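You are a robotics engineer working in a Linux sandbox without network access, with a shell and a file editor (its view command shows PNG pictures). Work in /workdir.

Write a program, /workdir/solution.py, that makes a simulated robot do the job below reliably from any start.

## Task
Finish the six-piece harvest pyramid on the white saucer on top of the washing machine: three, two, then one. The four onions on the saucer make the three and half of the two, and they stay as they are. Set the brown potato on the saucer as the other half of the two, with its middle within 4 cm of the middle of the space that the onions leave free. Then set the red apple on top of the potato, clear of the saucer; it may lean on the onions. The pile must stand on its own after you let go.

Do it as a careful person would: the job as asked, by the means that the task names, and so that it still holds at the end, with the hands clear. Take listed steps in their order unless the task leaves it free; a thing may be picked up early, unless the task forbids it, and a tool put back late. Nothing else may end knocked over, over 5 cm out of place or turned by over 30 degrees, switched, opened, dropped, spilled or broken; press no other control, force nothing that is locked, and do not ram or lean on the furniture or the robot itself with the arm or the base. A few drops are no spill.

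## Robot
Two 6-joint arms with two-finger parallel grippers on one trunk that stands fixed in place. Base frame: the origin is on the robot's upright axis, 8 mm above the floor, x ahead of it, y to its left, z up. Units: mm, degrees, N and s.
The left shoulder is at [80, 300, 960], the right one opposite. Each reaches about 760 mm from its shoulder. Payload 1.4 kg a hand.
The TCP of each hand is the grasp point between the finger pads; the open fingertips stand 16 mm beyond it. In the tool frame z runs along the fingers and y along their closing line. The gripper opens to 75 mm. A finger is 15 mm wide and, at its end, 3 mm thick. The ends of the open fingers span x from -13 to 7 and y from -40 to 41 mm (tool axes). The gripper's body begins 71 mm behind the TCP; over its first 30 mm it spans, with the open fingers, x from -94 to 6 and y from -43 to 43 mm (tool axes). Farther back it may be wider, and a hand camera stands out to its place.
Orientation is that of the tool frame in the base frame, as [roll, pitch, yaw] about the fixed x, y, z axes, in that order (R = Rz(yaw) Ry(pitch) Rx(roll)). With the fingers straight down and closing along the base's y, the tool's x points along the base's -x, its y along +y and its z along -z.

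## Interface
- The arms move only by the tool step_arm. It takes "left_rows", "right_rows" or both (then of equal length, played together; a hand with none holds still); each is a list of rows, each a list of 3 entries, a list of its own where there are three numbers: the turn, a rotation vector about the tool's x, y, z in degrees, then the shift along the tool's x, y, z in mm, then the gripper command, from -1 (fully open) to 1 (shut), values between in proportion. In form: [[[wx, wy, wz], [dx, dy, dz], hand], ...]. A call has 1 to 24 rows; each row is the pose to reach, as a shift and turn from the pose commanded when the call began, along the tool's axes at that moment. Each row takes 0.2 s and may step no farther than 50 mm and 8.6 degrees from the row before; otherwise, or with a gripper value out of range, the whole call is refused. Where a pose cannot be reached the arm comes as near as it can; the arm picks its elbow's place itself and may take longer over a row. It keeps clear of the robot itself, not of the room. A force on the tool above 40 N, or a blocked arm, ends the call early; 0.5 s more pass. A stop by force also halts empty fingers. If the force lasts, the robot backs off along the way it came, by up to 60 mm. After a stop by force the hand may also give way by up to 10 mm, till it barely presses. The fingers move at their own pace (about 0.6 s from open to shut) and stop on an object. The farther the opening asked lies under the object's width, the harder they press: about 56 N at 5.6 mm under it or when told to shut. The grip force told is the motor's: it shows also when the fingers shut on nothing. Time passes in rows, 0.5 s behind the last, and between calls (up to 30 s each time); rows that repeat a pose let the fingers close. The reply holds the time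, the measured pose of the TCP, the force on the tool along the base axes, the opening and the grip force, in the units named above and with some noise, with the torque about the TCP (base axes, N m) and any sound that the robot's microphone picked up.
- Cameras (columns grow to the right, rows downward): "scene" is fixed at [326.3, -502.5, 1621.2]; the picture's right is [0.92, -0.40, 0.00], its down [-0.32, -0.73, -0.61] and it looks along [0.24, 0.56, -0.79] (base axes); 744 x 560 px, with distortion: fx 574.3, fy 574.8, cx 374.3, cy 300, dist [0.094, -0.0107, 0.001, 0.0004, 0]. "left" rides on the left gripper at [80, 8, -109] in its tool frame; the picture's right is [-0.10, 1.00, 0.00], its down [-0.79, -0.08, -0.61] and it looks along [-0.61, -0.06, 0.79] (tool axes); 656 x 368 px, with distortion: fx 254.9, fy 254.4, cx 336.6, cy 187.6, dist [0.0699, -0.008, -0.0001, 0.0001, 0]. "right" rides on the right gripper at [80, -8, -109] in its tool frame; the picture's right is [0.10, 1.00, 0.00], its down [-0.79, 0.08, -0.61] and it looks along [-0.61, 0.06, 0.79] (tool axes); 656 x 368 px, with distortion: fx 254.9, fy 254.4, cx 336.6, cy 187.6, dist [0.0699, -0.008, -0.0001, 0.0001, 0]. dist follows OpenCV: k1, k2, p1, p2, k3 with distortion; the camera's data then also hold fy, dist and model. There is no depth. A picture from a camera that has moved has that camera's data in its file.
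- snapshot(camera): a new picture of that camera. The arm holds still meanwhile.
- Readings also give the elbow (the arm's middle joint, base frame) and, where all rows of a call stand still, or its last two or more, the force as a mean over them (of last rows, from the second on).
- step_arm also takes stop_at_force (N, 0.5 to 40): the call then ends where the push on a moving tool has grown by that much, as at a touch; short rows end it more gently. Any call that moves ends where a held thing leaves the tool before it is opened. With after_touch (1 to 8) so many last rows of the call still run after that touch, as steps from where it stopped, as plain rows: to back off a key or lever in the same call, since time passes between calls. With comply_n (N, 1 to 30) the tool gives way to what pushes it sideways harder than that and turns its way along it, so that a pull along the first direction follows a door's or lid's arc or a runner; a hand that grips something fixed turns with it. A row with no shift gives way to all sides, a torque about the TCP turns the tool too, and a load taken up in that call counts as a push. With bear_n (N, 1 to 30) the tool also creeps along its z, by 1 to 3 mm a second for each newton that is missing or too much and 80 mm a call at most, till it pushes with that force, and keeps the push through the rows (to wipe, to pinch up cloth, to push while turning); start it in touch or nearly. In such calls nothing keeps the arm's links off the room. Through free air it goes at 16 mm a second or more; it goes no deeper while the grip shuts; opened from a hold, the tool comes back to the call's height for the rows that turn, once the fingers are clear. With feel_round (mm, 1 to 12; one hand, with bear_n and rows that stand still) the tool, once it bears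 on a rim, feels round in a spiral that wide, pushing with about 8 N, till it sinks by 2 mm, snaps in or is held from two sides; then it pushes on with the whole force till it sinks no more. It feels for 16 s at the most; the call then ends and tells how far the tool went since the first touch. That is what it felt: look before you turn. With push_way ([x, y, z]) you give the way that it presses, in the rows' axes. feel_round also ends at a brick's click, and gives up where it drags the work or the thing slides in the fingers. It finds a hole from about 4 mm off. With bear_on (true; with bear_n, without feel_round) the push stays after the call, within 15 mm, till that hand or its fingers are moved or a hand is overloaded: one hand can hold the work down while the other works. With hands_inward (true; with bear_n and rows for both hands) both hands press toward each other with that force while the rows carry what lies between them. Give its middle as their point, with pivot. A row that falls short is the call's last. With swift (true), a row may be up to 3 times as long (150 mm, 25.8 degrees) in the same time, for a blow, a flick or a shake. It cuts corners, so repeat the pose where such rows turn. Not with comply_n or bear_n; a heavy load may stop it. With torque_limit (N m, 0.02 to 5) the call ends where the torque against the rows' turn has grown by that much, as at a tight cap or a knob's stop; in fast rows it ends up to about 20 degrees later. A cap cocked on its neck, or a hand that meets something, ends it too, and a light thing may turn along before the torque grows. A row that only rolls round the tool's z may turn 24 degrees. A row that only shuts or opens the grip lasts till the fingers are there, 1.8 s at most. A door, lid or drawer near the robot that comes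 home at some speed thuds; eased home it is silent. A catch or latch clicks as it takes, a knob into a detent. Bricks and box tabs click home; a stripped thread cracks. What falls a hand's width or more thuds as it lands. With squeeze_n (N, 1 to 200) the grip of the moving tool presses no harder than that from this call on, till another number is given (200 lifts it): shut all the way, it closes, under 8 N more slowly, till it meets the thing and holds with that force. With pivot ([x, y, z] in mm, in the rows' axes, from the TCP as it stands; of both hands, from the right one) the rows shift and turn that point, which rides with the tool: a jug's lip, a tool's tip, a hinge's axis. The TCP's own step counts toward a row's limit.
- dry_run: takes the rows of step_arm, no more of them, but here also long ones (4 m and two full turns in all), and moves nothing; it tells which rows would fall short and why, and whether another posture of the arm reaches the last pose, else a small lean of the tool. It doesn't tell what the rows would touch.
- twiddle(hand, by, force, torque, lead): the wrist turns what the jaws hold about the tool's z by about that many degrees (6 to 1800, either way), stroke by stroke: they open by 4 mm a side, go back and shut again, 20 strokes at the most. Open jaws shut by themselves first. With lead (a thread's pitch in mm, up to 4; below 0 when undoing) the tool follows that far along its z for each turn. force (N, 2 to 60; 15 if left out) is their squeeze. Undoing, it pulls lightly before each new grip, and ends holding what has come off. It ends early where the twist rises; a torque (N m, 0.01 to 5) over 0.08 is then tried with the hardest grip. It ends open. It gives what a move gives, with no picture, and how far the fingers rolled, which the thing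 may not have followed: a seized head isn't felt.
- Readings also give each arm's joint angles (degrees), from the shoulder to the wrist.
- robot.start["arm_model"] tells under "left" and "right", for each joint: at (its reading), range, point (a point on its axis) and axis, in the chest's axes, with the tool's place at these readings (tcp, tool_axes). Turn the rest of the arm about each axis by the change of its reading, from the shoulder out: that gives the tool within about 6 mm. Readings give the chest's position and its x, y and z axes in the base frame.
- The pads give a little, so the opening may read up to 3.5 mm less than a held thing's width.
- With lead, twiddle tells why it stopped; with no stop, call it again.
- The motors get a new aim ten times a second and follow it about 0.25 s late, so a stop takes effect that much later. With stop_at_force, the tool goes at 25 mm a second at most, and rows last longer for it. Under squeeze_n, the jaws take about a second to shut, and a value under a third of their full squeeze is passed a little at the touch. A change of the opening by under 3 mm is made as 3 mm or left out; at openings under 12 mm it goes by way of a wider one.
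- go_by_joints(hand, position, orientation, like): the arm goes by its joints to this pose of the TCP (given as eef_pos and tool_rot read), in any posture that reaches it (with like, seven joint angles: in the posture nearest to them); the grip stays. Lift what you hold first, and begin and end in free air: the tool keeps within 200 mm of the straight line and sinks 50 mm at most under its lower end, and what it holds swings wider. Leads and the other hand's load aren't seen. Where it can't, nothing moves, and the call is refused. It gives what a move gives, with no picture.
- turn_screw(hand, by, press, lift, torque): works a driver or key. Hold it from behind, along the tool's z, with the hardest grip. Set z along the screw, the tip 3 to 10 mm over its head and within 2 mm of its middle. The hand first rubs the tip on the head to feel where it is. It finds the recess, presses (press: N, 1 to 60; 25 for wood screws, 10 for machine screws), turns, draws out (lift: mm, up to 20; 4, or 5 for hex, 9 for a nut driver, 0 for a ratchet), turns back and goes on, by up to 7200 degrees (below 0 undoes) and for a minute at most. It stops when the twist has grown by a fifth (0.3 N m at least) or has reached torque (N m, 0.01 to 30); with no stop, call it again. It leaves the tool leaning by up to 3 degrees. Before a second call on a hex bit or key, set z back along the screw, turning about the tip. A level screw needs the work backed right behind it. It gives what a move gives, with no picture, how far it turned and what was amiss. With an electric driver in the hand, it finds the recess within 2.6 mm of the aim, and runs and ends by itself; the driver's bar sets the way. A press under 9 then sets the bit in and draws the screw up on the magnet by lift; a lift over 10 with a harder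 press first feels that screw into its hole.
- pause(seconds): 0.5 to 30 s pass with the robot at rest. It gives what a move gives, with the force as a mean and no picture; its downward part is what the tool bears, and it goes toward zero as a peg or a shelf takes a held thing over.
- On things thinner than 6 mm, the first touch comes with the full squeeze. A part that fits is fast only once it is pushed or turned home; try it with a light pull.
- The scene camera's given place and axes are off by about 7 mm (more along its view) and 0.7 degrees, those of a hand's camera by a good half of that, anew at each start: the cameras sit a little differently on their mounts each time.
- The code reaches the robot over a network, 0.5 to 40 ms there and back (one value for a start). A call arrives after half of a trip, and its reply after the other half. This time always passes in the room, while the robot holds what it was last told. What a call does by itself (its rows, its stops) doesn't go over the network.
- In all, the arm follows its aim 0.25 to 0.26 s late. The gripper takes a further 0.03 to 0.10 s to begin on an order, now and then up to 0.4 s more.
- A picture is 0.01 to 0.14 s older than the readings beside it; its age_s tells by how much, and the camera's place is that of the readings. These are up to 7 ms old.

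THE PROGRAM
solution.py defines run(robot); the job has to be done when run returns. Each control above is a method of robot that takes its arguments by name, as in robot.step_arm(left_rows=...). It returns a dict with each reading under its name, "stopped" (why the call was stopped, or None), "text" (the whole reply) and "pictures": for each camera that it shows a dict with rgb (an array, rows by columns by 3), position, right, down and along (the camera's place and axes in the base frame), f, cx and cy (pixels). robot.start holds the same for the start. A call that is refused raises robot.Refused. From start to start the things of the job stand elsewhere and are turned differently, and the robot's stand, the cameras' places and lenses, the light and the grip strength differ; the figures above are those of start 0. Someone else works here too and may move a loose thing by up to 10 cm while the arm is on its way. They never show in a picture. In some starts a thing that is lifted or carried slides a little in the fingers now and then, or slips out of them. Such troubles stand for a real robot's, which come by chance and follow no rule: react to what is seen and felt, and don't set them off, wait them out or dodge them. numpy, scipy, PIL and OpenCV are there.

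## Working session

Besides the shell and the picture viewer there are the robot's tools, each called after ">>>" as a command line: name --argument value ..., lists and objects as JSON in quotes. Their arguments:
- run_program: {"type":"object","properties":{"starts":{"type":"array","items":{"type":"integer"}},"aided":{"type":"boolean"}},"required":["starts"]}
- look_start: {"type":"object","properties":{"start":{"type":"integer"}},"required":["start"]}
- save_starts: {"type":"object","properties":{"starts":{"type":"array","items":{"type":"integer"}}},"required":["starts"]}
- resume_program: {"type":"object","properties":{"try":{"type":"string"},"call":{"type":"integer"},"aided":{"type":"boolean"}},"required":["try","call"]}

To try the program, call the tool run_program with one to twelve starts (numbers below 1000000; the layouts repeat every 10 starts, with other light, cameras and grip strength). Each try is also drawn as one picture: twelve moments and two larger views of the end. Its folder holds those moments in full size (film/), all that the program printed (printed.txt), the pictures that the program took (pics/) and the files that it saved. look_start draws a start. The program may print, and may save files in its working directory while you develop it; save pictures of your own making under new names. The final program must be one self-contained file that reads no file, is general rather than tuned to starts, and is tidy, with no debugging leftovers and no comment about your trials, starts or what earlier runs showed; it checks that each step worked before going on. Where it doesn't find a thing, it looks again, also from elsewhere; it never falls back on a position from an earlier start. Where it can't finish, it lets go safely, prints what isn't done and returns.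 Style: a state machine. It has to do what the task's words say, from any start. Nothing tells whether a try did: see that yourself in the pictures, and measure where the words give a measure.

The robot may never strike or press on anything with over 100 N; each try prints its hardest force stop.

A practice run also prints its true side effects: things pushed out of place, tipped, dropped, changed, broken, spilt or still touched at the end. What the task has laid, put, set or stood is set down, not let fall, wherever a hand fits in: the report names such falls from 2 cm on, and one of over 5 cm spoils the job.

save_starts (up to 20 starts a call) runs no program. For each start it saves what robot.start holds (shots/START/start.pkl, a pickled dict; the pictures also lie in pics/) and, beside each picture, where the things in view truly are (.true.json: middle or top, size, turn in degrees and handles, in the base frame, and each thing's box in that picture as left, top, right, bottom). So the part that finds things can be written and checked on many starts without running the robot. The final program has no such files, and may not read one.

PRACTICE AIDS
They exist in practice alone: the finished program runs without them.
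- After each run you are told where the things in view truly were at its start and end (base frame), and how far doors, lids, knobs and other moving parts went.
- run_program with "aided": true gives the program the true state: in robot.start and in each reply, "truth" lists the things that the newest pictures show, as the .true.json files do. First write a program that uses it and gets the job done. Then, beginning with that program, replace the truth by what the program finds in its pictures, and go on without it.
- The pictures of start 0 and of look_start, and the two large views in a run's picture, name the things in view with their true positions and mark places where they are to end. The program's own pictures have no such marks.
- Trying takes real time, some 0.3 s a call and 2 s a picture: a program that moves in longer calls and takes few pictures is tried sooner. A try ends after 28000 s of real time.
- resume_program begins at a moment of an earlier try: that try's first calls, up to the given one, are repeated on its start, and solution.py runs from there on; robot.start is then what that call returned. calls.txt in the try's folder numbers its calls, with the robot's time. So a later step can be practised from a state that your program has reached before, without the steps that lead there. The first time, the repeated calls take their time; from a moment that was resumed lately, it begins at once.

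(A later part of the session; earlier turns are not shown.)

View /workdir/pics/m0.png

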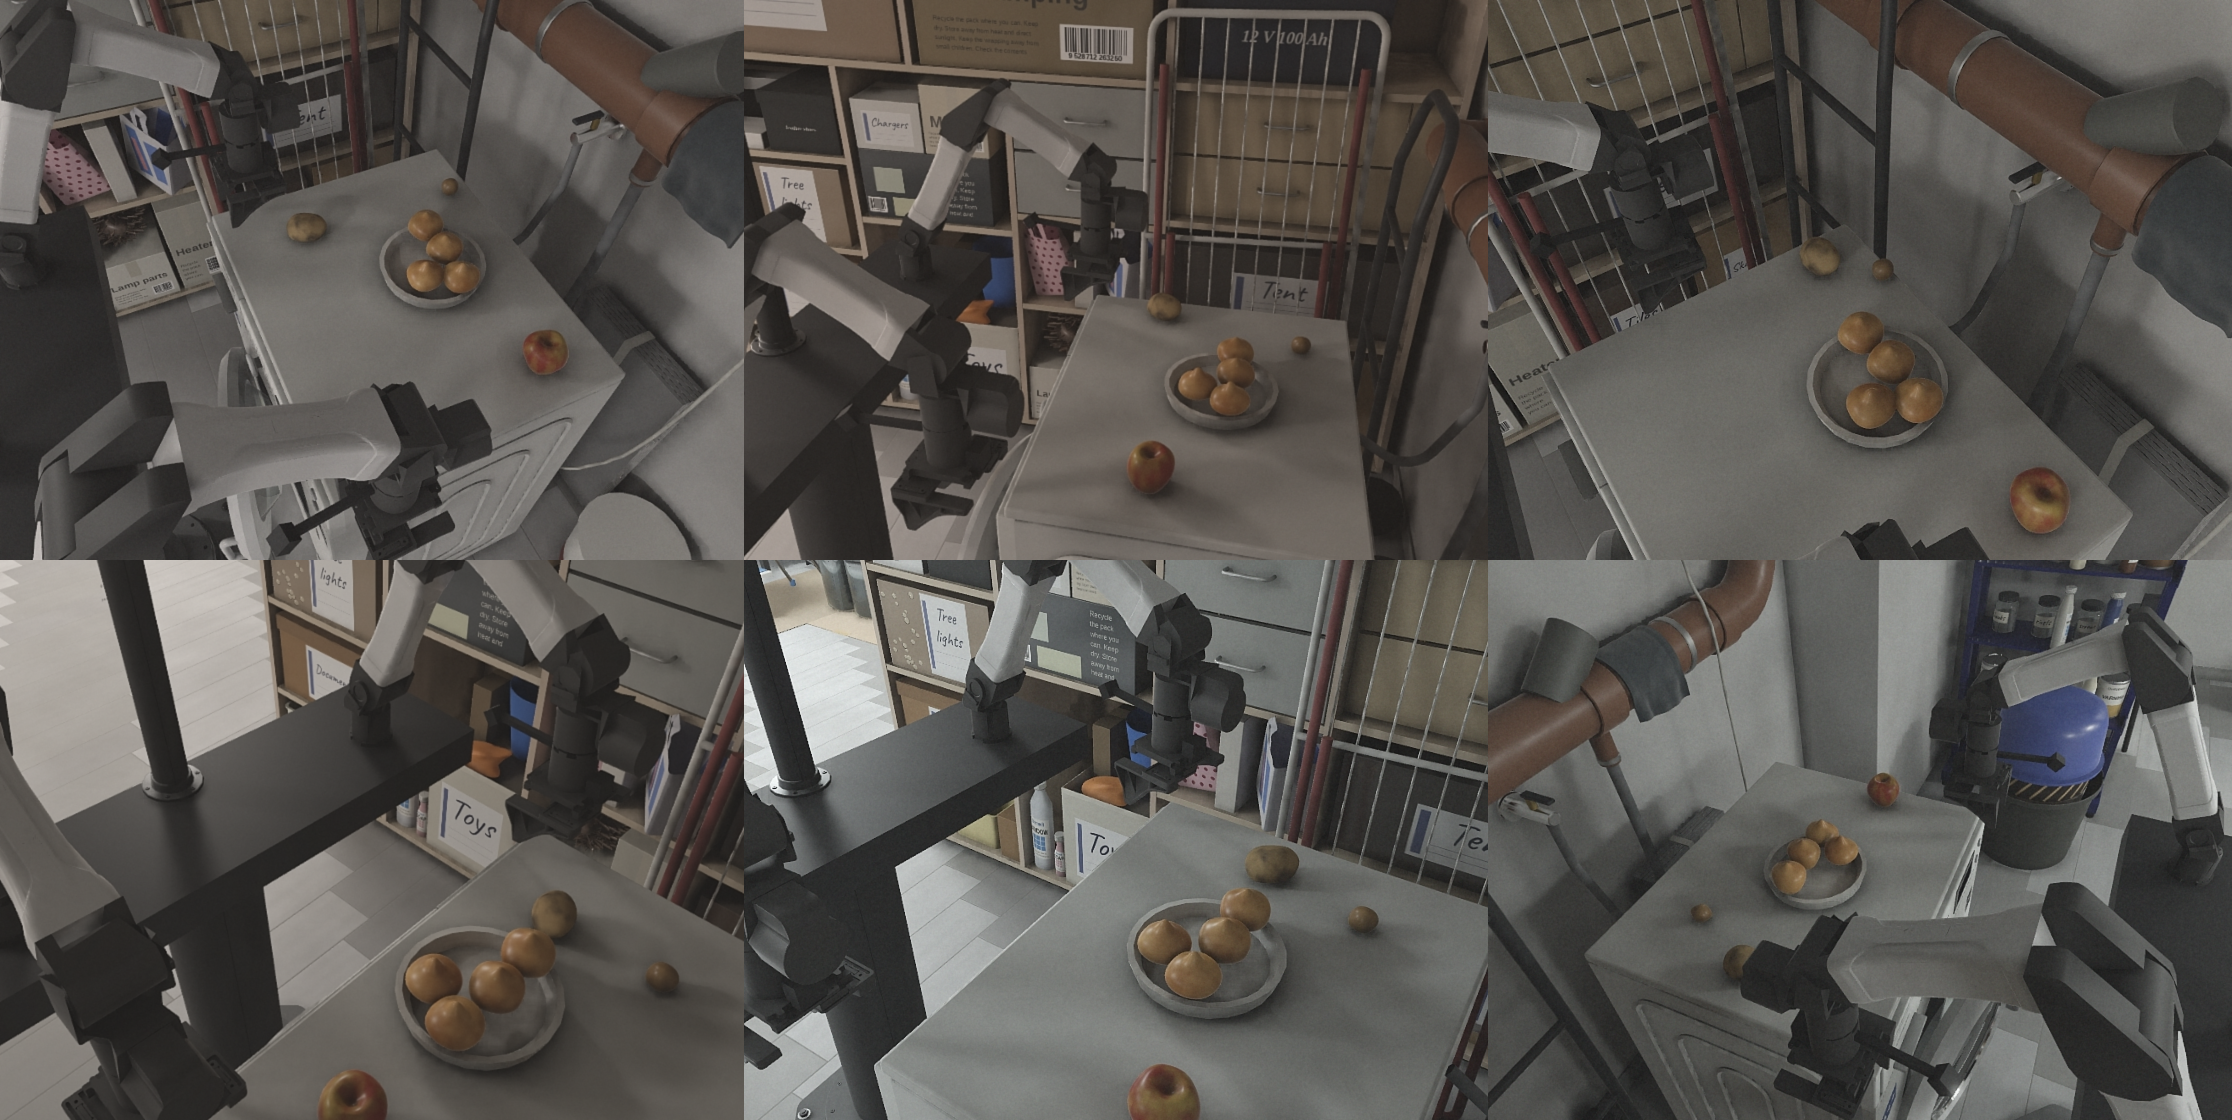

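View /workdir/pics/m1.png

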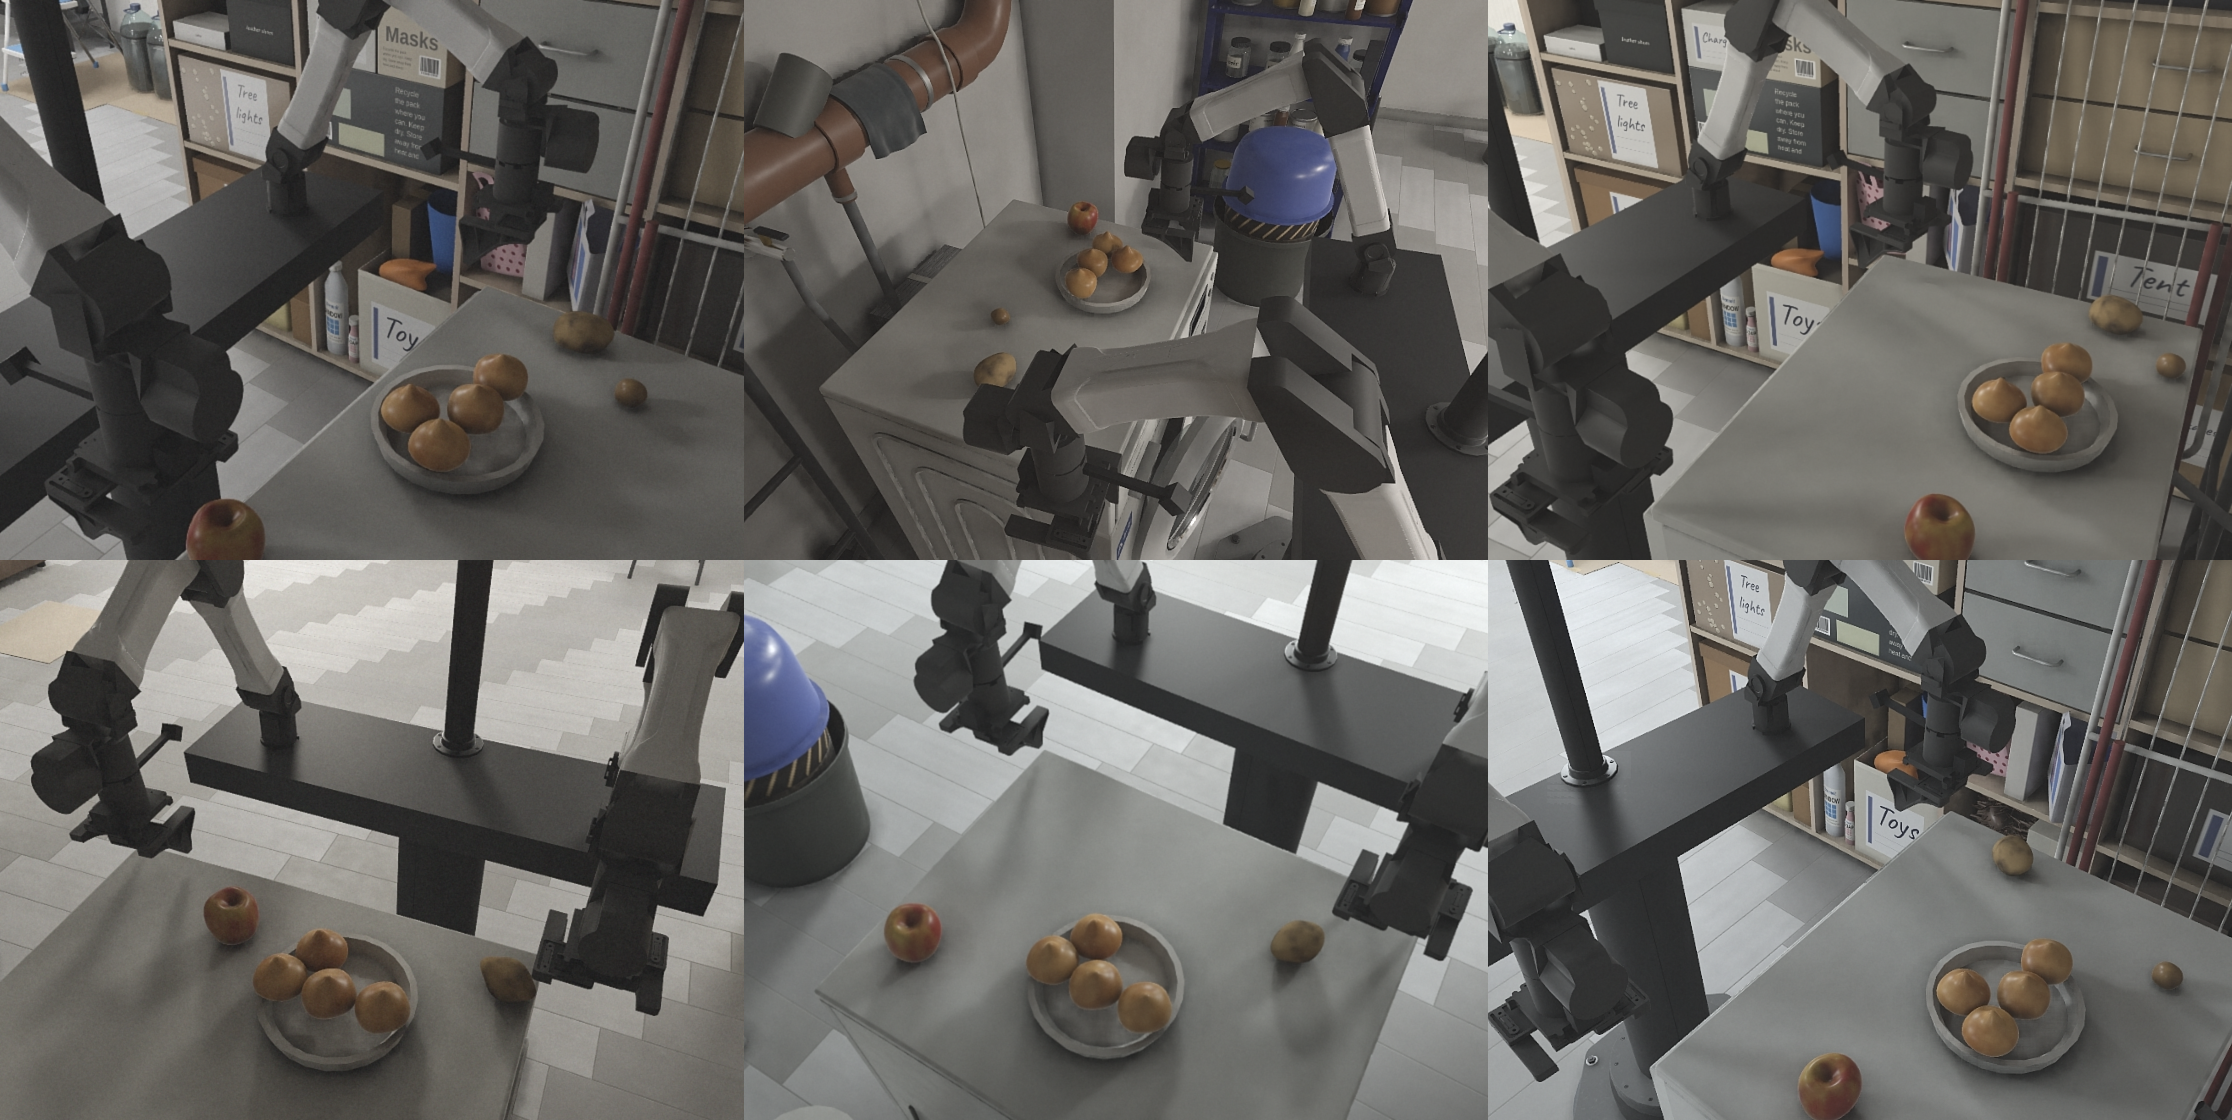

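```bash
cd /workdir; cat > zoom.py <<'E'
import json
from PIL import Image
W=Image.new('RGB',(1600,1200))
for i,s in enumerate([2,3,6,9,10,13,14,16,17,18,19,12]):
    im=Image.open(f'shots/{s}/pics/000_scene.png')
    t=[t for t in json.load(open(f'shots/{s}/pics/000_scene.true.json'))['things'] if t['name']=='pot saucer'][0]
    l,tp,r,b=t['box']; cx=(l+r)/2; cy=(tp+b)/2-10; h=(r-l)*0.6
    W.paste(im.crop((cx-h,cy-h,cx+h,cy+h)).resize((400,400),Image.LANCZOS),(400*(i%4),400*(i//4)))
W.save('pics/z.png')
W=Image.new('RGB',(1600,640))
for s in range(20):
    im=Image.open(f'shots/{s}/pics/000_scene.png')
    for j,n in enumerate(['potato','apple']):
        t=[t for t in json.load(open(f'shots/{s}/pics/000_scene.true.json'))['things'] if t['name']==n]
        if not t: continue
        l,tp,r,b=t[0]['box']; cx=(l+r)/2; cy=(tp+b)/2; h=max(r-l,b-tp)*0.7
        W.paste(im.crop((cx-h,cy-h,cx+h,cy+h)).resize((160,160),Image.LANCZOS),(160*(s%10),160*(s//10)+320*j))
W.save('pics/z2.png')
E
python3 zoom.py
```

```text
(no output)
```

View /workdir/pics/z.png

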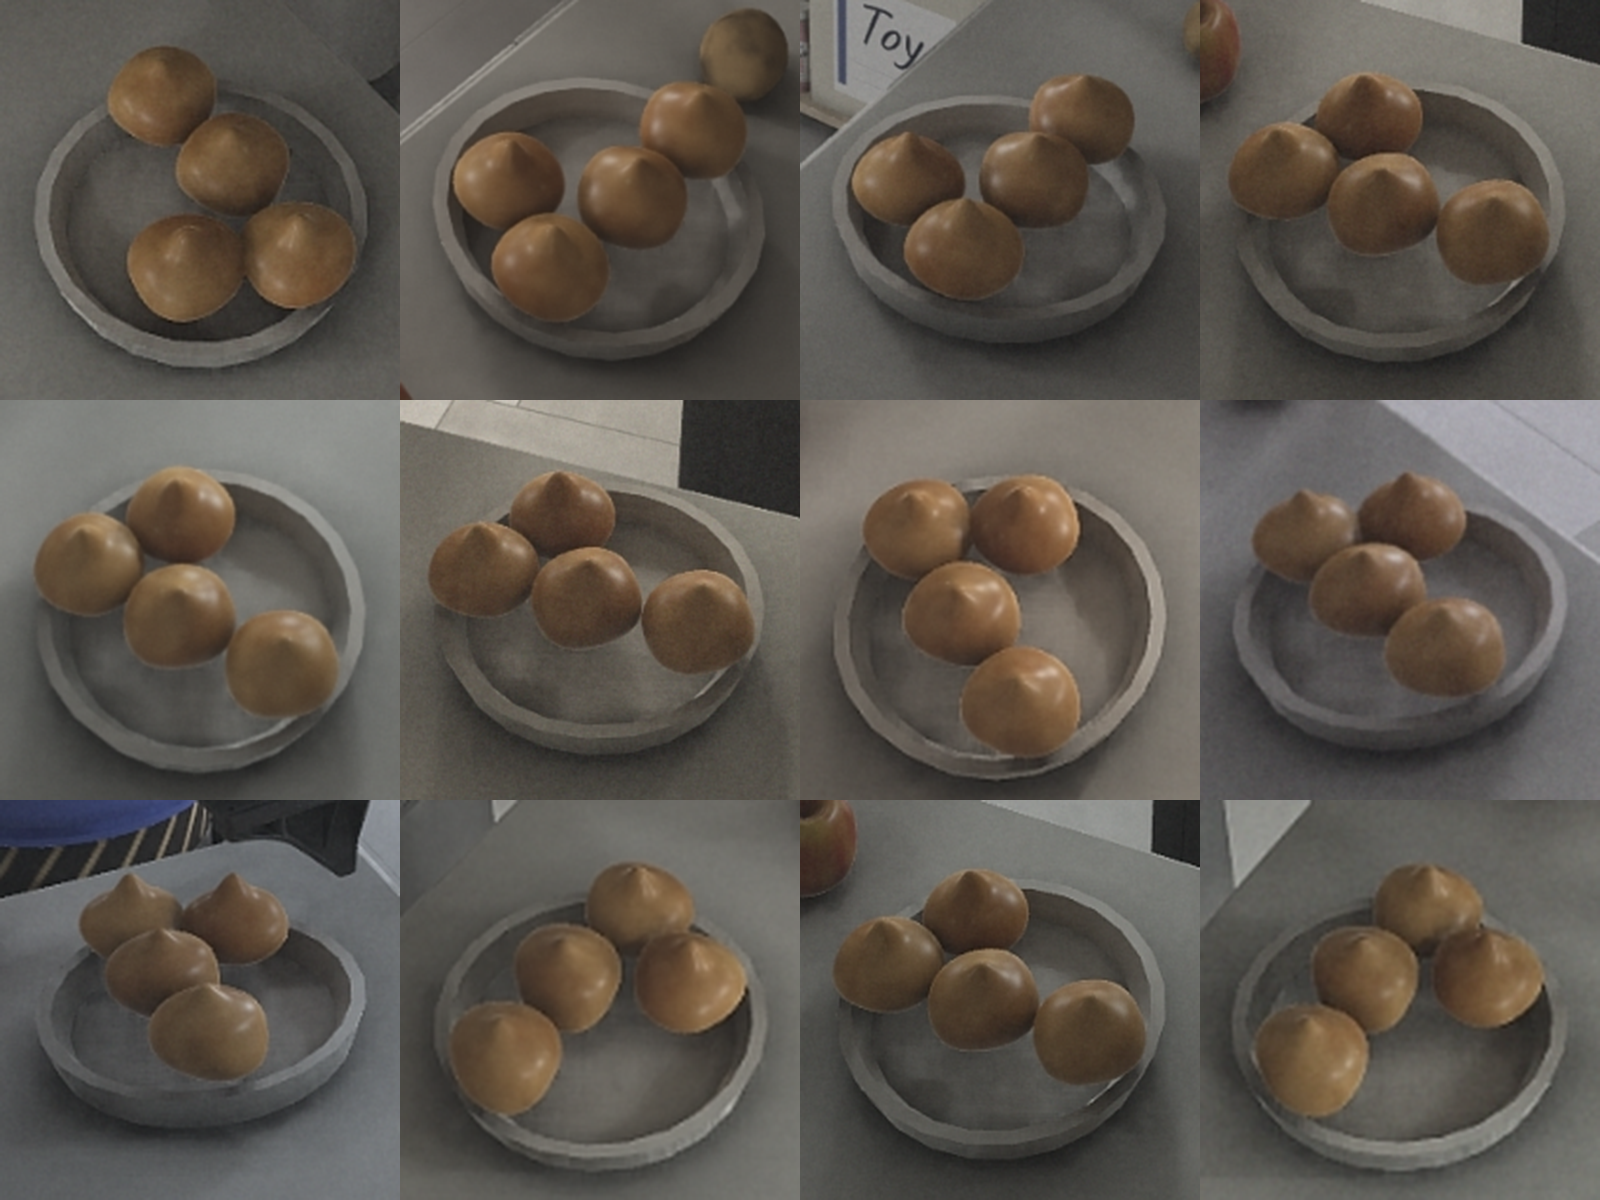

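View /workdir/pics/z2.png

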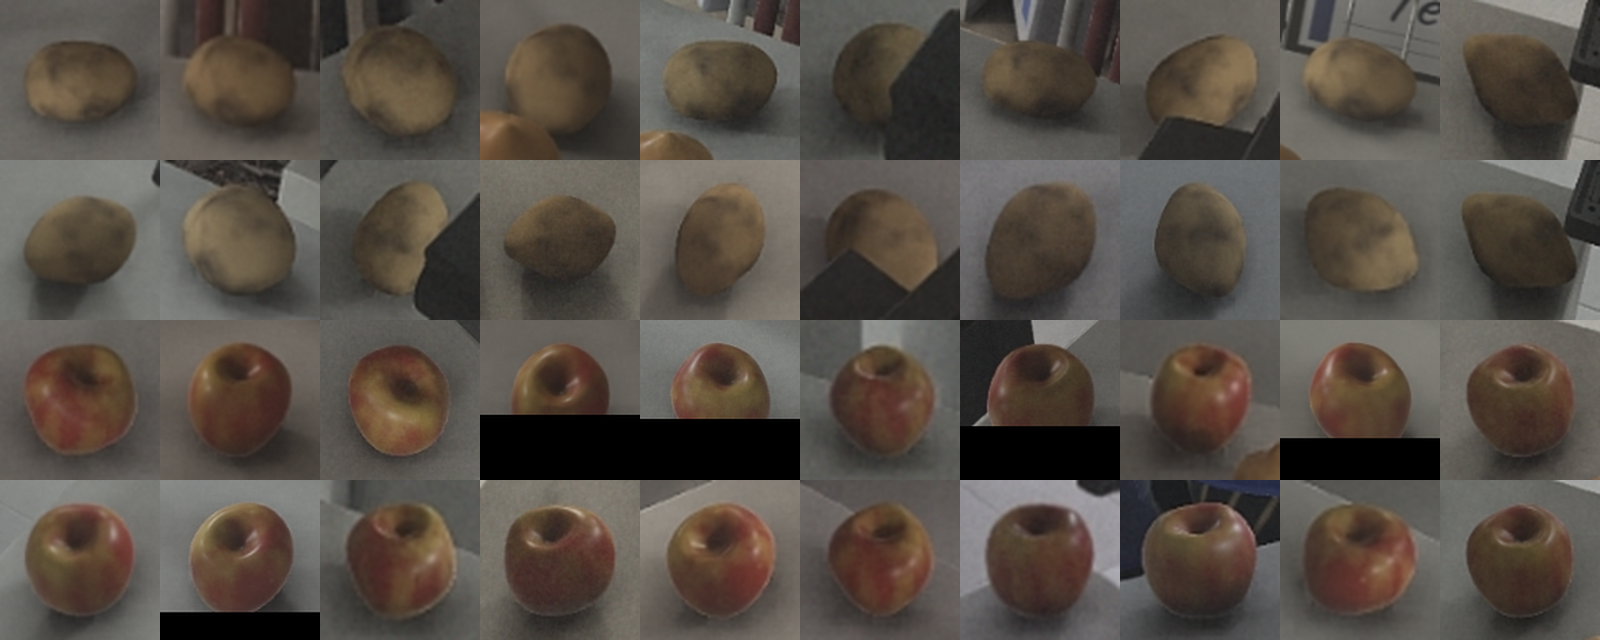

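```bash
cd /workdir; mkdir -p dev; cat > dev/base.py <<'E'
import numpy as np, cv2, pickle, time
from scipy.spatial.transform import Rotation as Rot
from scipy.optimize import least_squares

def rotvec(v):
    return cv2.Rodrigues(np.asarray(v, float))[0]
def as_rotvec(R):
    return Rot.from_matrix(R).as_rotvec()
def tool_axes(azimuth, tilt, roll=0.0):
    down = np.diag([-1.0, 1.0, -1.0])
    return (Rot.from_euler('ZY', [azimuth, -tilt], degrees=True).as_matrix() @ down
            @ Rot.from_euler('z', roll, degrees=True).as_matrix())
class Kin:
    def __init__(s, start, side):
        m = start['arm_model'][side]
        keep = [i for i, r in enumerate(m['range']) if r[1] > r[0]]
        s.keep = keep
        C = np.array(start['chest axes']).T; c = np.array(start['chest position'])
        s.q0 = np.array(m['at'])[keep]
        s.lim = np.array(m['range'])[keep]
        s.pt = np.array(m['point'])[keep] @ C.T + c
        s.ax = np.array(m['axis'])[keep] @ C.T
        s.tcp = C @ np.array(m['tcp']) + c
        s.R = C @ np.array(m['tool_axes']).T
    def fk(s, q, jac=False):
        R = np.eye(3); t = np.zeros(3); A = []; P = []
        for i in range(6):
            A.append(R @ s.ax[i]); P.append(R @ s.pt[i] + t)
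            Ri = rotvec(s.ax[i] * np.radians(q[i] - s.q0[i]))
            t = t + R @ (s.pt[i] - Ri @ s.pt[i]); R = R @ Ri
        p = R @ s.tcp + t
        if jac:
            A = np.array(A); P = np.array(P)
            return p, R @ s.R, np.vstack([np.cross(A, p - P).T, A.T]), P
        return p, R @ s.R
    def ik(s, p, R, q=None):
        q = s.q0.copy() if q is None else np.array(q, float)
        for _ in range(60):
            pp, RR, J, _ = s.fk(q, True)
            e = np.r_[p - pp, 200 * as_rotvec(R @ RR.T)]
            if np.linalg.norm(e) < 0.2: break
            J[3:] *= 200
            dq = np.degrees(np.linalg.solve(J.T @ J + 25 * np.eye(6), J.T @ e))
            dq *= min(1, 20 / np.abs(dq).max())
            q = np.clip(q + dq, s.lim[:, 0], s.lim[:, 1]); q[2] = max(q[2], 15)
        return q, np.linalg.norm(e)
def pose(r, side):
    return np.array(r[side + '_eef_pos'], float), Rot.from_euler('xyz', r[side + '_tool_rot'], degrees=True).as_matrix()
class Cam:
    def __init__(s, d):
        s.rgb = d.get('rgb'); s.p = np.array(d['position'], float)
        s.R = np.array([d['right'], d['down'], d['along']], float).T
        s.K = np.array([[d['f'], 0, d['cx']], [0, d.get('fy', d['f']), d['cy']], [0, 0, 1.]])
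        s.dist = np.array(d.get('dist', np.zeros(5)), float)
    def project(s, P):
        X = (np.atleast_2d(P) - s.p) @ s.R
        return cv2.projectPoints(X, np.zeros(3), np.zeros(3), s.K, s.dist)[0][:, 0]
    def rays(s, uv):
        n = cv2.undistortPoints(np.asarray(uv, float).reshape(-1, 1, 2), s.K, s.dist)[:, 0]
        d = np.c_[n, np.ones(len(n))] @ s.R.T
        return d / np.linalg.norm(d, axis=1, keepdims=True)
class Bot:
    def __init__(s, robot):
        s.robot = robot; s.r = robot.start; s.log = [('start', robot.start)]; s.grip = {'left': -1., 'right': -1.}
        s.truth = {}
        s.note(robot.start)
    def note(s, r):
        tr = r.get('truth') or []
        if isinstance(tr, dict): tr = tr.get('things', [])
        on = [t for t in tr if t['name'] == 'onion']
        for t in tr: s.truth[t['name']] = t
        if len(on) == 4: s.truth['onions'] = on
    def rec(s, tag, r):
        s.r = {**s.r, **r}; s.log.append((tag, r)); s.note(r); return r
    def save(s):
        pickle.dump(s.log, open('log.pkl', 'wb'))
    def snap(s, cam, tag=''):
        return s.rec('snap ' + cam + ' ' + tag, s.robot.snapshot(camera=cam))
    def move(s, side, p, R=None, speed=35, hold=1, **kw):
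        p0, R0 = pose(s.r, side)
        R = R0 if R is None else R
        d = R0.T @ (np.array(p) - p0); w = np.degrees(as_rotvec(R0.T @ R))
        n = int(max(1, np.ceil(np.linalg.norm(d) / speed), np.ceil(np.linalg.norm(w) / 7)))
        n = min(n, 24 - hold)
        rows = [[(w * f).tolist(), (d * f).tolist(), s.grip[side]] for f in [(i + 1) / n for i in range(n)] + [1] * hold]
        r = s.rec('move ' + side, s.robot.step_arm(**{side + '_rows': rows}, **kw))
        p1, R1 = pose(r, side)
        print(f"t {r['t']:.1f} {side} to {np.round(p)} err {np.round(p1 - p, 1)} rot {np.round(np.degrees(as_rotvec(R1 @ R.T)), 1)} F {r[side + '_contact_force']} gap {r[side + '_finger_gap']} stop {r['stopped']}")
        return r
    def goto(s, side, p, R, n=2, **kw):
        for i in range(n): r = s.move(side, p, R, **kw)
        return r
    def hand(s, side, g, n=1, **kw):
        s.grip[side] = g
        r = s.rec('hand ' + side, s.robot.step_arm(**{side + '_rows': [[[0, 0, 0], [0, 0, 0], g]] * n}, **kw))
        print(f"t {r['t']:.1f} {side} hand {g} gap {r[side + '_finger_gap']} f {r[side + '_grasp_force']} pos {r[side + '_eef_pos']} stop {r['stopped']}")
        return r
E
cat > dev/e1.py <<'E'
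def run(robot):
    b = Bot(robot)
    print(type(robot.start.get('truth')))
    try:
        for side in ('left', 'right'):
            p, R = pose(b.r, side)
            r = b.goto(side, p + [0, 0, 120], tool_axes(0, 0))
        print(r['text']); print(list(r['pictures']), list(r))
        S = np.array(b.truth['pot saucer']['centre'])
        for side, y in (('left', 300), ('right', -300)):
            az = np.degrees(np.arctan2(S[1] - y, S[0] - 60))
            for tilt, d, roll in ((45, 200, 0), (55, 150, 0), (65, 150, 0), (55, 110, 0), (55, 110, 25), (55, 110, -25)):
                R = tool_axes(az, tilt, roll)
                p = S + [0, 0, 60] - R[:, 2] * d
                b.goto(side, p, R, n=3)
                b.snap(side)
            r = b.snap('scene')
            print(r['text'], list(r))
            print(robot.dry_run(**{side + '_rows': [[[0, 0, 0], [0, 0, 300], -1]]})['text'])
            b.goto(side, [400, y, 1020], tool_axes(0, 30))
            for g in (0, 1, -1):
                b.hand(side, g); b.snap(side)
    finally:
        b.save()
E
cat dev/base.py dev/e1.py > solution.py
```

```text
(no output)
```

>>> run_program --starts '[0]' --aided true

```text
start 0: the program ran to its end; ended at 61 s after 72 calls; force stops 0; side effects: none; picture: runs/002_start0/film.png
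truly, at the start (base frame, mm): potato middle [518.0, 221.0, 865.0], turned -22.0 degrees; pot saucer middle [688.0, 53.0, 856.0], turned 1.0 degrees; apple middle [758.0, -180.0, 873.0], turned 121.0 degrees; washing machine power button middle [367.0, -215.0, 795.0], slid to -0.0 (shut 0.0, open 3.0); detergent drawer middle [418.0, 231.0, 759.0], slid to 0.0 (shut 0.0, open 140.0); washing machine start button middle [367.0, -215.0, 749.0], slid to -0.0 (shut 0.0, open 3.0); washing machine programme dial middle [349.0, 39.0, 770.0], turned to -0.0 degrees (shut 0.0, open 240.0); onion middle [704.0, 114.0, 897.0], turned 1.0 degrees; onion middle [655.0, 18.0, 897.0], turned 1.0 degrees; onion middle [710.0, 54.0, 897.0], turned 1.0 degrees; walnut middle [814.0, 221.0, 857.0], turned 1.0 degrees; onion middle [707.0, -8.0, 897.0], turned 1.0 degrees
truly, at the end (base frame, mm): potato middle [518.0, 221.0, 865.0], turned -22.0 degrees; pot saucer middle [688.0, 53.0, 856.0], turned 1.0 degrees; apple middle [758.0, -180.0, 873.0], turned 121.0 degrees; washing machine power button middle [367.0, -215.0, 795.0], slid to -0.0 (shut 0.0, open 3.0); detergent drawer middle [418.0, 231.0, 759.0], slid to 0.0 (shut 0.0, open 140.0); washing machine start button middle [367.0, -215.0, 749.0], slid to -0.0 (shut 0.0, open 3.0); onion middle [704.0, 114.0, 897.0], turned 1.0 degrees; onion middle [655.0, 18.0, 897.0], turned 1.0 degrees; onion middle [710.0, 54.0, 897.0], turned 1.0 degrees; onion middle [707.0, -8.0, 897.0], turned 1.0 degrees
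truly, parts that move: washing machine power button slides from 0 (shut) to 3 (open) mm: -0 at the start, -0 to -0 on the way, -0 at the end; detergent drawer slides from 0 (shut) to 140 (open) mm: 0 at the start, 0 to 0 on the way, 0 at the end; washing machine start button slides from 0 (shut) to 3 (open) mm: -0 at the start, -0 to -0 on the way, -0 at the end; washing machine programme dial turns from 0 (shut) to 240 (open) degrees: -0 at the start, -0 to -0 on the way, -0 at the end
F [-3.6, -1.9, -2.0] gap 75.0 stop None
t 37.0 right to [ 565.  -16. 1057.] err [ 0.2 -0.5  1. ] rot [-0.2 -0.2  0.2] F [-2.9, -2.0, -1.2] gap 75.0 stop None
t 38.1 right to [ 581.   -7. 1002.] err [ 3.2  2.2 -4.1] rot [-0.2 -0.1  0. ] F [7.4, 4.3, 2.9] gap 75.0 stop None
t 39.0 right to [ 581.   -7. 1002.] err [ -2.4  -0.9 -11.5] rot [-0.8  1.1  0.1] F [3.2, 1.2, -1.0] gap 75.0 stop None
t 40.0 right to [ 581.   -7. 1002.] err [-2.5 -1.  -0. ] rot [-0.2  0.1  0.1] F [2.0, 0.4, -0.2] gap 75.0 stop None
t 41.1 right to [569. -14. 979.] err [1.5 2.6 6. ] rot [ 0.3 -0.4 -0.1] F [6.5, 3.7, 0.6] gap 75.0 stop None
t 42.0 right to [569. -14. 979.] err [0.6 0.2 0.1] rot [ 0.1  0.1 -0.1] F [4.1, 2.1, -0.3] gap 75.0 stop None
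t 43.0 right to [569. -14. 979.] err [ 0.2 -0.4 -0.4] rot [ 0.1  0.1 -0.1] F [4.8, 3.0, 0.3] gap 75.0 stop None
t 44.1 right to [609.   9. 979.] err [-2.4 -0.8 14.6] rot [ 1.1 -1.7  0. ] F [-8.0, -4.3, -1.8] gap 75.0 stop None
t 45.0 right to [609.   9. 979.] err [ 0.7 -0.1 -2.4] rot [-0.2  0.6  0. ] F [-5.8, -3.4, -1.2] gap 75.0 stop None
t 45.9 right to [609.   9. 979.] err [ 0.   0.3 -8.3] rot [-0.3  0.6  0.2] F [0.2, -0.6, -0.5] gap 75.0 stop None
t 47.6 right to [609.   9. 979.] err [-0.2  1.9 -5.8] rot [-1.   0.2  0. ] F [-2.9, -2.2, -1.7] gap 75.0 stop None
t 48.5 right to [609.   9. 979.] err [-0.6  0.2  0.6] rot [0.3 0.1 0.1] F [-4.3, -1.4, -2.8] gap 75.0 stop None
t 49.4 right to [609.   9. 979.] err [-0.3 -0.2  0.8] rot [ 0.2  0.  -0.1] F [0.7, 0.3, -0.9] gap 75.0 stop None
t 51.8 right to [609.   9. 979.] err [ 1.6 -3.7  3.5] rot [ 0.6  0.1 -0.5] F [5.0, 3.3, 1.1] gap 75.0 stop None
t 52.7 right to [609.   9. 979.] err [0.2 0.1 3.2] rot [ 0.2 -0.3  0. ] F [7.4, 4.3, 2.1] gap 75.0 stop None
t 53.6 right to [609.   9. 979.] err [0.  0.3 2.6] rot [-0.  -0.3 -0. ] F [-1.6, -1.7, -1.3] gap 75.0 stop None
taken ['stopped', 'text', 'taken', 'truth', 'pictures']
right hand would fall short: row 1 (row 1: the arm is stretched; short by 229.0 mm and 0.0 degrees; no clear posture reaches the last pose from here)
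t 56.6 right to [ 400 -300 1020] err [4.4 0.3 1.4] rot [-0.9 -0.4  0.3] F [2.9, 0.1, 2.1] gap 75.0 stop None
t 57.5 right to [ 400 -300 1020] err [-1.3 -0.1 -1.9] rot [0.3 0.1 0.1] F [3.8, 0.4, 1.0] gap 75.0 stop None
t 58.6 right hand 0 gap 37.9 f 0.1 pos [398.6, -299.9, 1018.3] stop None
t 59.6 right hand 1 gap 0.0 f 42.8 pos [398.5, -299.9, 1018.3] stop None
t 60.7 right hand -1 gap 75.0 f 0.1 pos [398.6, -299.9, 1018.3] stop None
```

```bash
cd /workdir; ls runs/002_start0 ; ls runs/002_start0/pics | wc -l; head -52 runs/002_start0/printed.txt | cut -c1-170; head -5 runs/002_start0/calls.txt
```

```text
calls.txt
film
film.png
log.pkl
pics
printed.txt
solution.py
46
<class 'list'>
t 1.6 left to [ 399.  300. 1005.] err [ 2.1 -0.1  0.5] rot [-0.4 -1.3 -0. ] F [-7.0, 0.9, -3.8] gap 75.0 stop None
t 2.5 left to [ 399.  300. 1005.] err [ 2.8  0.3 -0.5] rot [ 0.2 -1.1  0. ] F [-3.7, 0.0, -1.5] gap 75.0 stop None
t 4.0 right to [ 398. -304. 1004.] err [-0.4  0.2  0.8] rot [-0.4 -0.6 -0.1] F [-7.2, 0.0, -4.5] gap 75.0 stop None
t 4.9 right to [ 398. -304. 1004.] err [-0.1  0.9 -1.3] rot [ 0.4  0.3 -0.1] F [-4.6, 0.5, -3.0] gap 75.0 stop None
t: 4.9
left_eef_pos: [402.0, 300.8, 1004.4]
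left_tool_rot: [179.8, 1.1, -180.0]
left_contact_force: [-4.2, 0.7, -2.0]
left_wrist_torque: [-0.06, -0.18, -0.04]
left_finger_gap: 75.0
left_grasp_force: 0.1
left_joint angles: [0.0, 25.4, 0.0, 67.6, 85.8, 90.2, 0.0]
left_elbow: [193.1, 299.9, 1198.0]
right_eef_pos: [397.8, -302.9, 1003.2]
right_tool_rot: [179.6, -0.3, 179.9]
right_contact_force: [-4.6, 0.5, -3.0]
right_wrist_torque: [-0.04, -0.05, -0.02]
right_finger_gap: 75.0
right_grasp_force: 0.0
right_joint angles: [-0.6, 25.8, 0.0, 67.6, 86.9, 89.6, -0.5]
right_elbow: [195.0, -301.1, 1198.0]
right joints allow a turn about the tool's z of: [120.0, -120.0]
chest position: [-0.1, 0.2, 959.9]
chest axes: [[1.0, 0.0, 0.0], [0.0, 1.0, 0.0], [0.0, 0.0, 1.0]]
[] ['stopped', 'text', 't', 'left_eef_pos', 'left_tool_rot', 'left_contact_force', 'left_wrist_torque', 'left_finger_gap', 'left_grasp_force', 'left_joint angles', 'left_
t 7.2 left to [ 556.  105. 1057.] err [-6.6  0.  -4.8] rot [0.  2.3 0.3] F [1.6, 0.4, 1.7] gap 75.0 stop None
t 8.2 left to [ 556.  105. 1057.] err [ 0.9 -0.7 -2.4] rot [-0.1  0.4 -0. ] F [-2.8, 0.9, -0.7] gap 75.0 stop None
t 9.1 left to [ 556.  105. 1057.] err [ 1.3 -1.1 -1.1] rot [-0.1  0.1 -0.1] F [7.4, -3.4, 3.8] gap 75.0 stop None
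t 10.2 left to [ 574.   98. 1002.] err [ 0.5 -0.1 -5.3] rot [ 0.5  0.4 -0.2] F [5.7, -1.9, 0.6] gap 75.0 stop None
t 11.2 left to [ 574.   98. 1002.] err [ 0.7  0.6 -1.2] rot [ 0.3 -0.1 -0.2] F [2.4, -0.6, -0.8] gap 75.0 stop None
t 12.1 left to [ 574.   98. 1002.] err [0.4 0.3 0.3] rot [-0.1 -0.2  0.1] F [4.5, -1.7, 1.3] gap 75.0 stop None
t 13.2 left to [561. 103. 979.] err [-0.3 -1.4  1.1] rot [0.2 0.2 0.1] F [7.6, -3.4, 0.3] gap 75.0 stop None
t 14.1 left to [561. 103. 979.] err [0.  0.  0.8] rot [ 0.  -0.1  0.2] F [3.5, -1.1, 0.4] gap 75.0 stop None
t 15.1 left to [561. 103. 979.] err [0.2 0.6 0.1] rot [ 0.  -0.1  0.3] F [-1.2, 0.0, -0.1] gap 75.0 stop None
t 16.2 left to [604.  86. 979.] err [-1.   0.7  8.2] rot [-0.8 -1.2 -0.2] F [-6.9, 3.3, -2.7] gap 75.0 stop None
t 17.1 left to [604.  86. 979.] err [0.1 0.3 1. ] rot [-0.2  0.1 -0.1] F [-6.8, 1.8, -1.5] gap 75.0 stop None
t 18.0 left to [604.  86. 979.] err [-0.   0.   1.1] rot [-0.1 -0.1 -0.2] F [-2.9, 1.0, -0.6] gap 75.0 stop None
t 19.6 left to [604.  86. 979.] err [1.8 0.3 1. ] rot [-0.1  0.4  0.4] F [1.9, -0.2, 1.5] gap 75.0 stop None
t 20.5 left to [604.  86. 979.] err [-0.4  0.5 -7.4] rot [0.3 0.7 0.2] F [2.3, -0.8, 0.3] gap 75.0 stop None
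t 21.4 left to [604.  86. 979.] err [ 0.1  0.8 -6.6] rot [ 0.4  0.5 -0.1] F [1.1, -0.1, -1.2] gap 75.0 stop None
t 23.8 left to [604.  86. 979.] err [ 0.7 -3.1  1.1] rot [ 0.1 -0.6 -0.3] F [5.0, -1.0, 0.1] gap 75.0 stop None
t 24.8 left to [604.  86. 979.] err [-1.  -0.1 -1. ] rot [0.3 0.1 0.1] F [8.4, -2.7, 0.4] gap 75.0 stop None
t 25.7 left to [604.  86. 979.] err [-0.4  0.5  0. ] rot [0.1 0.1 0.1] F [-2.3, 0.1, -1.5] gap 75.0 stop None
taken ['stopped', 'text', 'taken', 'truth', 'pictures']
left hand would fall short: row 1 (row 1: the arm is stretched; short by 162.0 mm and 0.0 degrees; no clear posture reaches the last pose from here)
t 28.3 left to [ 400  300 1020] err [3.4 1.7 4.3] rot [-0.9 -0.9 -0.3] F [1.8, 0.0, 0.0] gap 75.0 stop None
t 29.2 left to [ 400  300 1020] err [0.2 1.  1.4] rot [ 0.  -0.1  0. ] F [1.2, 1.3, 0.4] gap 75.0 stop None
t 30.3 left hand 0 gap 37.9 f 0.0 pos [400.2, 301.1, 1021.3] stop None
t 31.3 left hand 1 gap 0.0 f 43.7 pos [400.2, 301.1, 1021.3] stop None
t 32.4 left hand -1 gap 75.0 f 0.0 pos [400.2, 301.1, 1021.3] stop None
t 35.1 right to [ 565.  -16. 1057.] err [-1.1 -1.8 -0.5] rot [ 0.1  0.5 -0.1] F [-6.0, -3.7, -4.2] gap 75.0 stop None
1 1.6 s step_arm
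2 2.5 s step_arm
3 4.0 s step_arm
4 4.9 s step_arm
5 7.2 s step_arm
```

View /workdir/runs/002_start0/film.png

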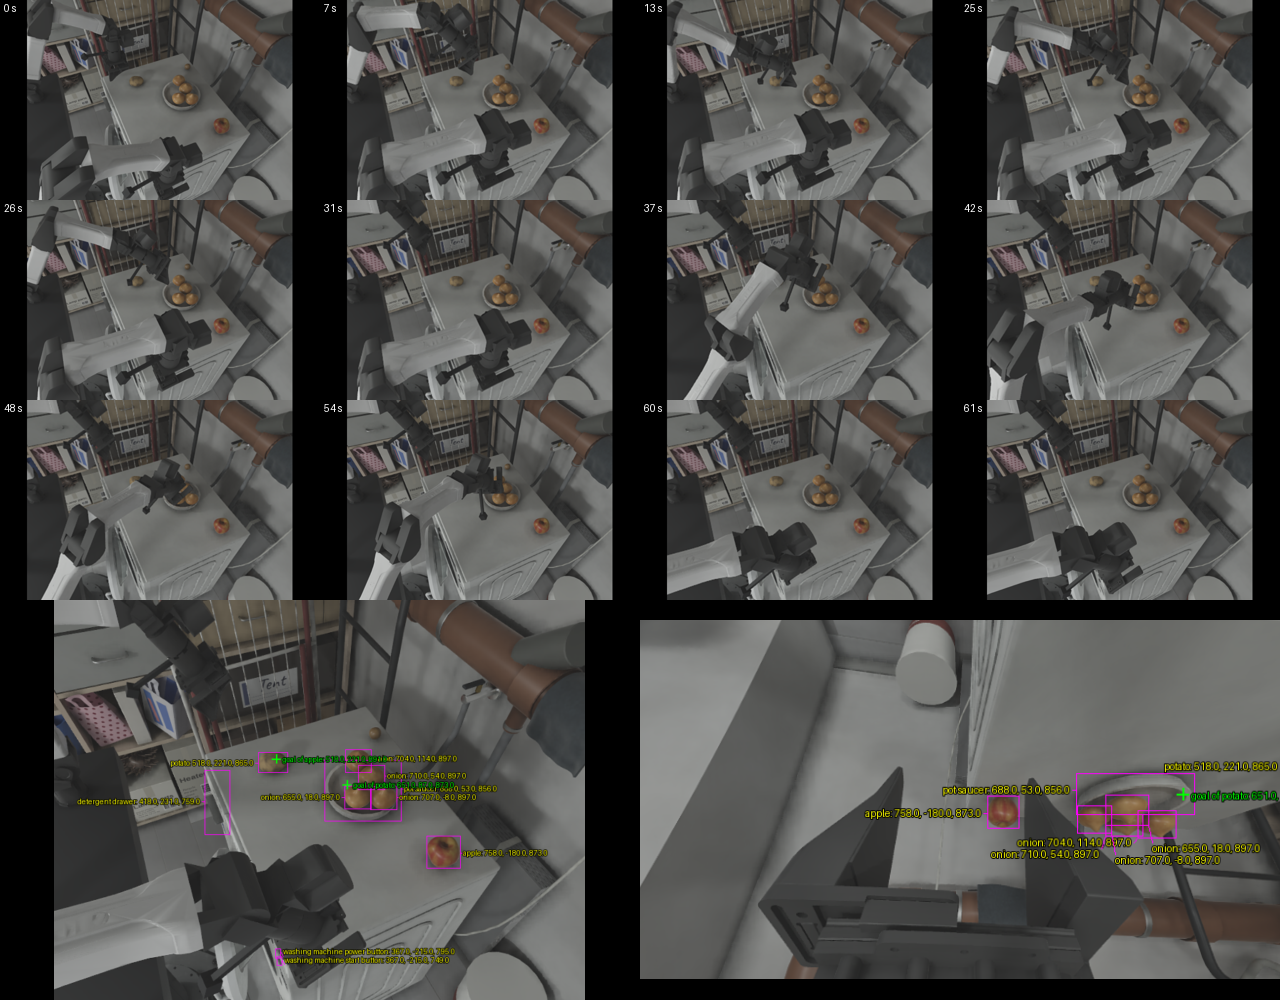

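```bash
cd /workdir; ls runs/002_start0/pics | head -8; cat > dev/a1.py <<'E'
import sys; sys.path.insert(0,'dev')
from base import *
log=pickle.load(open('runs/002_start0/log.pkl','rb'))
T=[t for t in log[0][1]['truth'] if 'size' in t]
ims=[]
for tag,r in log[1:]:
    for n,p in r['pictures'].items():
        if n=='scene': continue
        c=Cam(p); im=c.rgb.copy()
        for t in T:
            u=c.project(t['centre'])[0]
            if abs(u).max()<2000: cv2.drawMarker(im,(int(u[0]),int(u[1])),(0,255,0),0,8)
        ims.append(im[::-1,::-1]); print(tag,n,p['age_s'],end='; ')
sel=[ims[i] for i in (0,2,3,4,6,7,9,11,12,14,15,16)]
cv2.imwrite('pics/a.png',np.vstack([np.hstack(sel[i:i+3]) for i in range(0,12,3)])[...,::-1])
print([k for k in log[1][1]])
E
python3 dev/a1.py
```

```text
000_left.json
000_left.png
000_right.json
000_right.png
000_scene.json
000_scene.png
009_left.json
009_left.png
snap left  left 0.092; snap left  left 0.094; snap left  left 0.085; snap left  left 0.086; snap left  left 0.079; snap left  left 0.075; snap left  left 0.089; snap left  left 0.099; snap left  left 0.077; snap right  right 0.085; snap right  right 0.077; snap right  right 0.101; snap right  right 0.092; snap right  right 0.072; snap right  right 0.078; snap right  right 0.084; snap right  right 0.094; snap right  right 0.072; ['stopped', 'text', 't', 'left_eef_pos', 'left_tool_rot', 'left_contact_force', 'left_wrist_torque', 'left_finger_gap', 'left_grasp_force', 'left_joint angles', 'left_elbow', 'right_eef_pos', 'right_tool_rot', 'right_contact_force', 'right_wrist_torque', 'right_finger_gap', 'right_grasp_force', 'right_joint angles', 'right_elbow', "left joints allow a turn about the tool's z of", 'chest position', 'chest axes', 'truth', 'pictures']
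```

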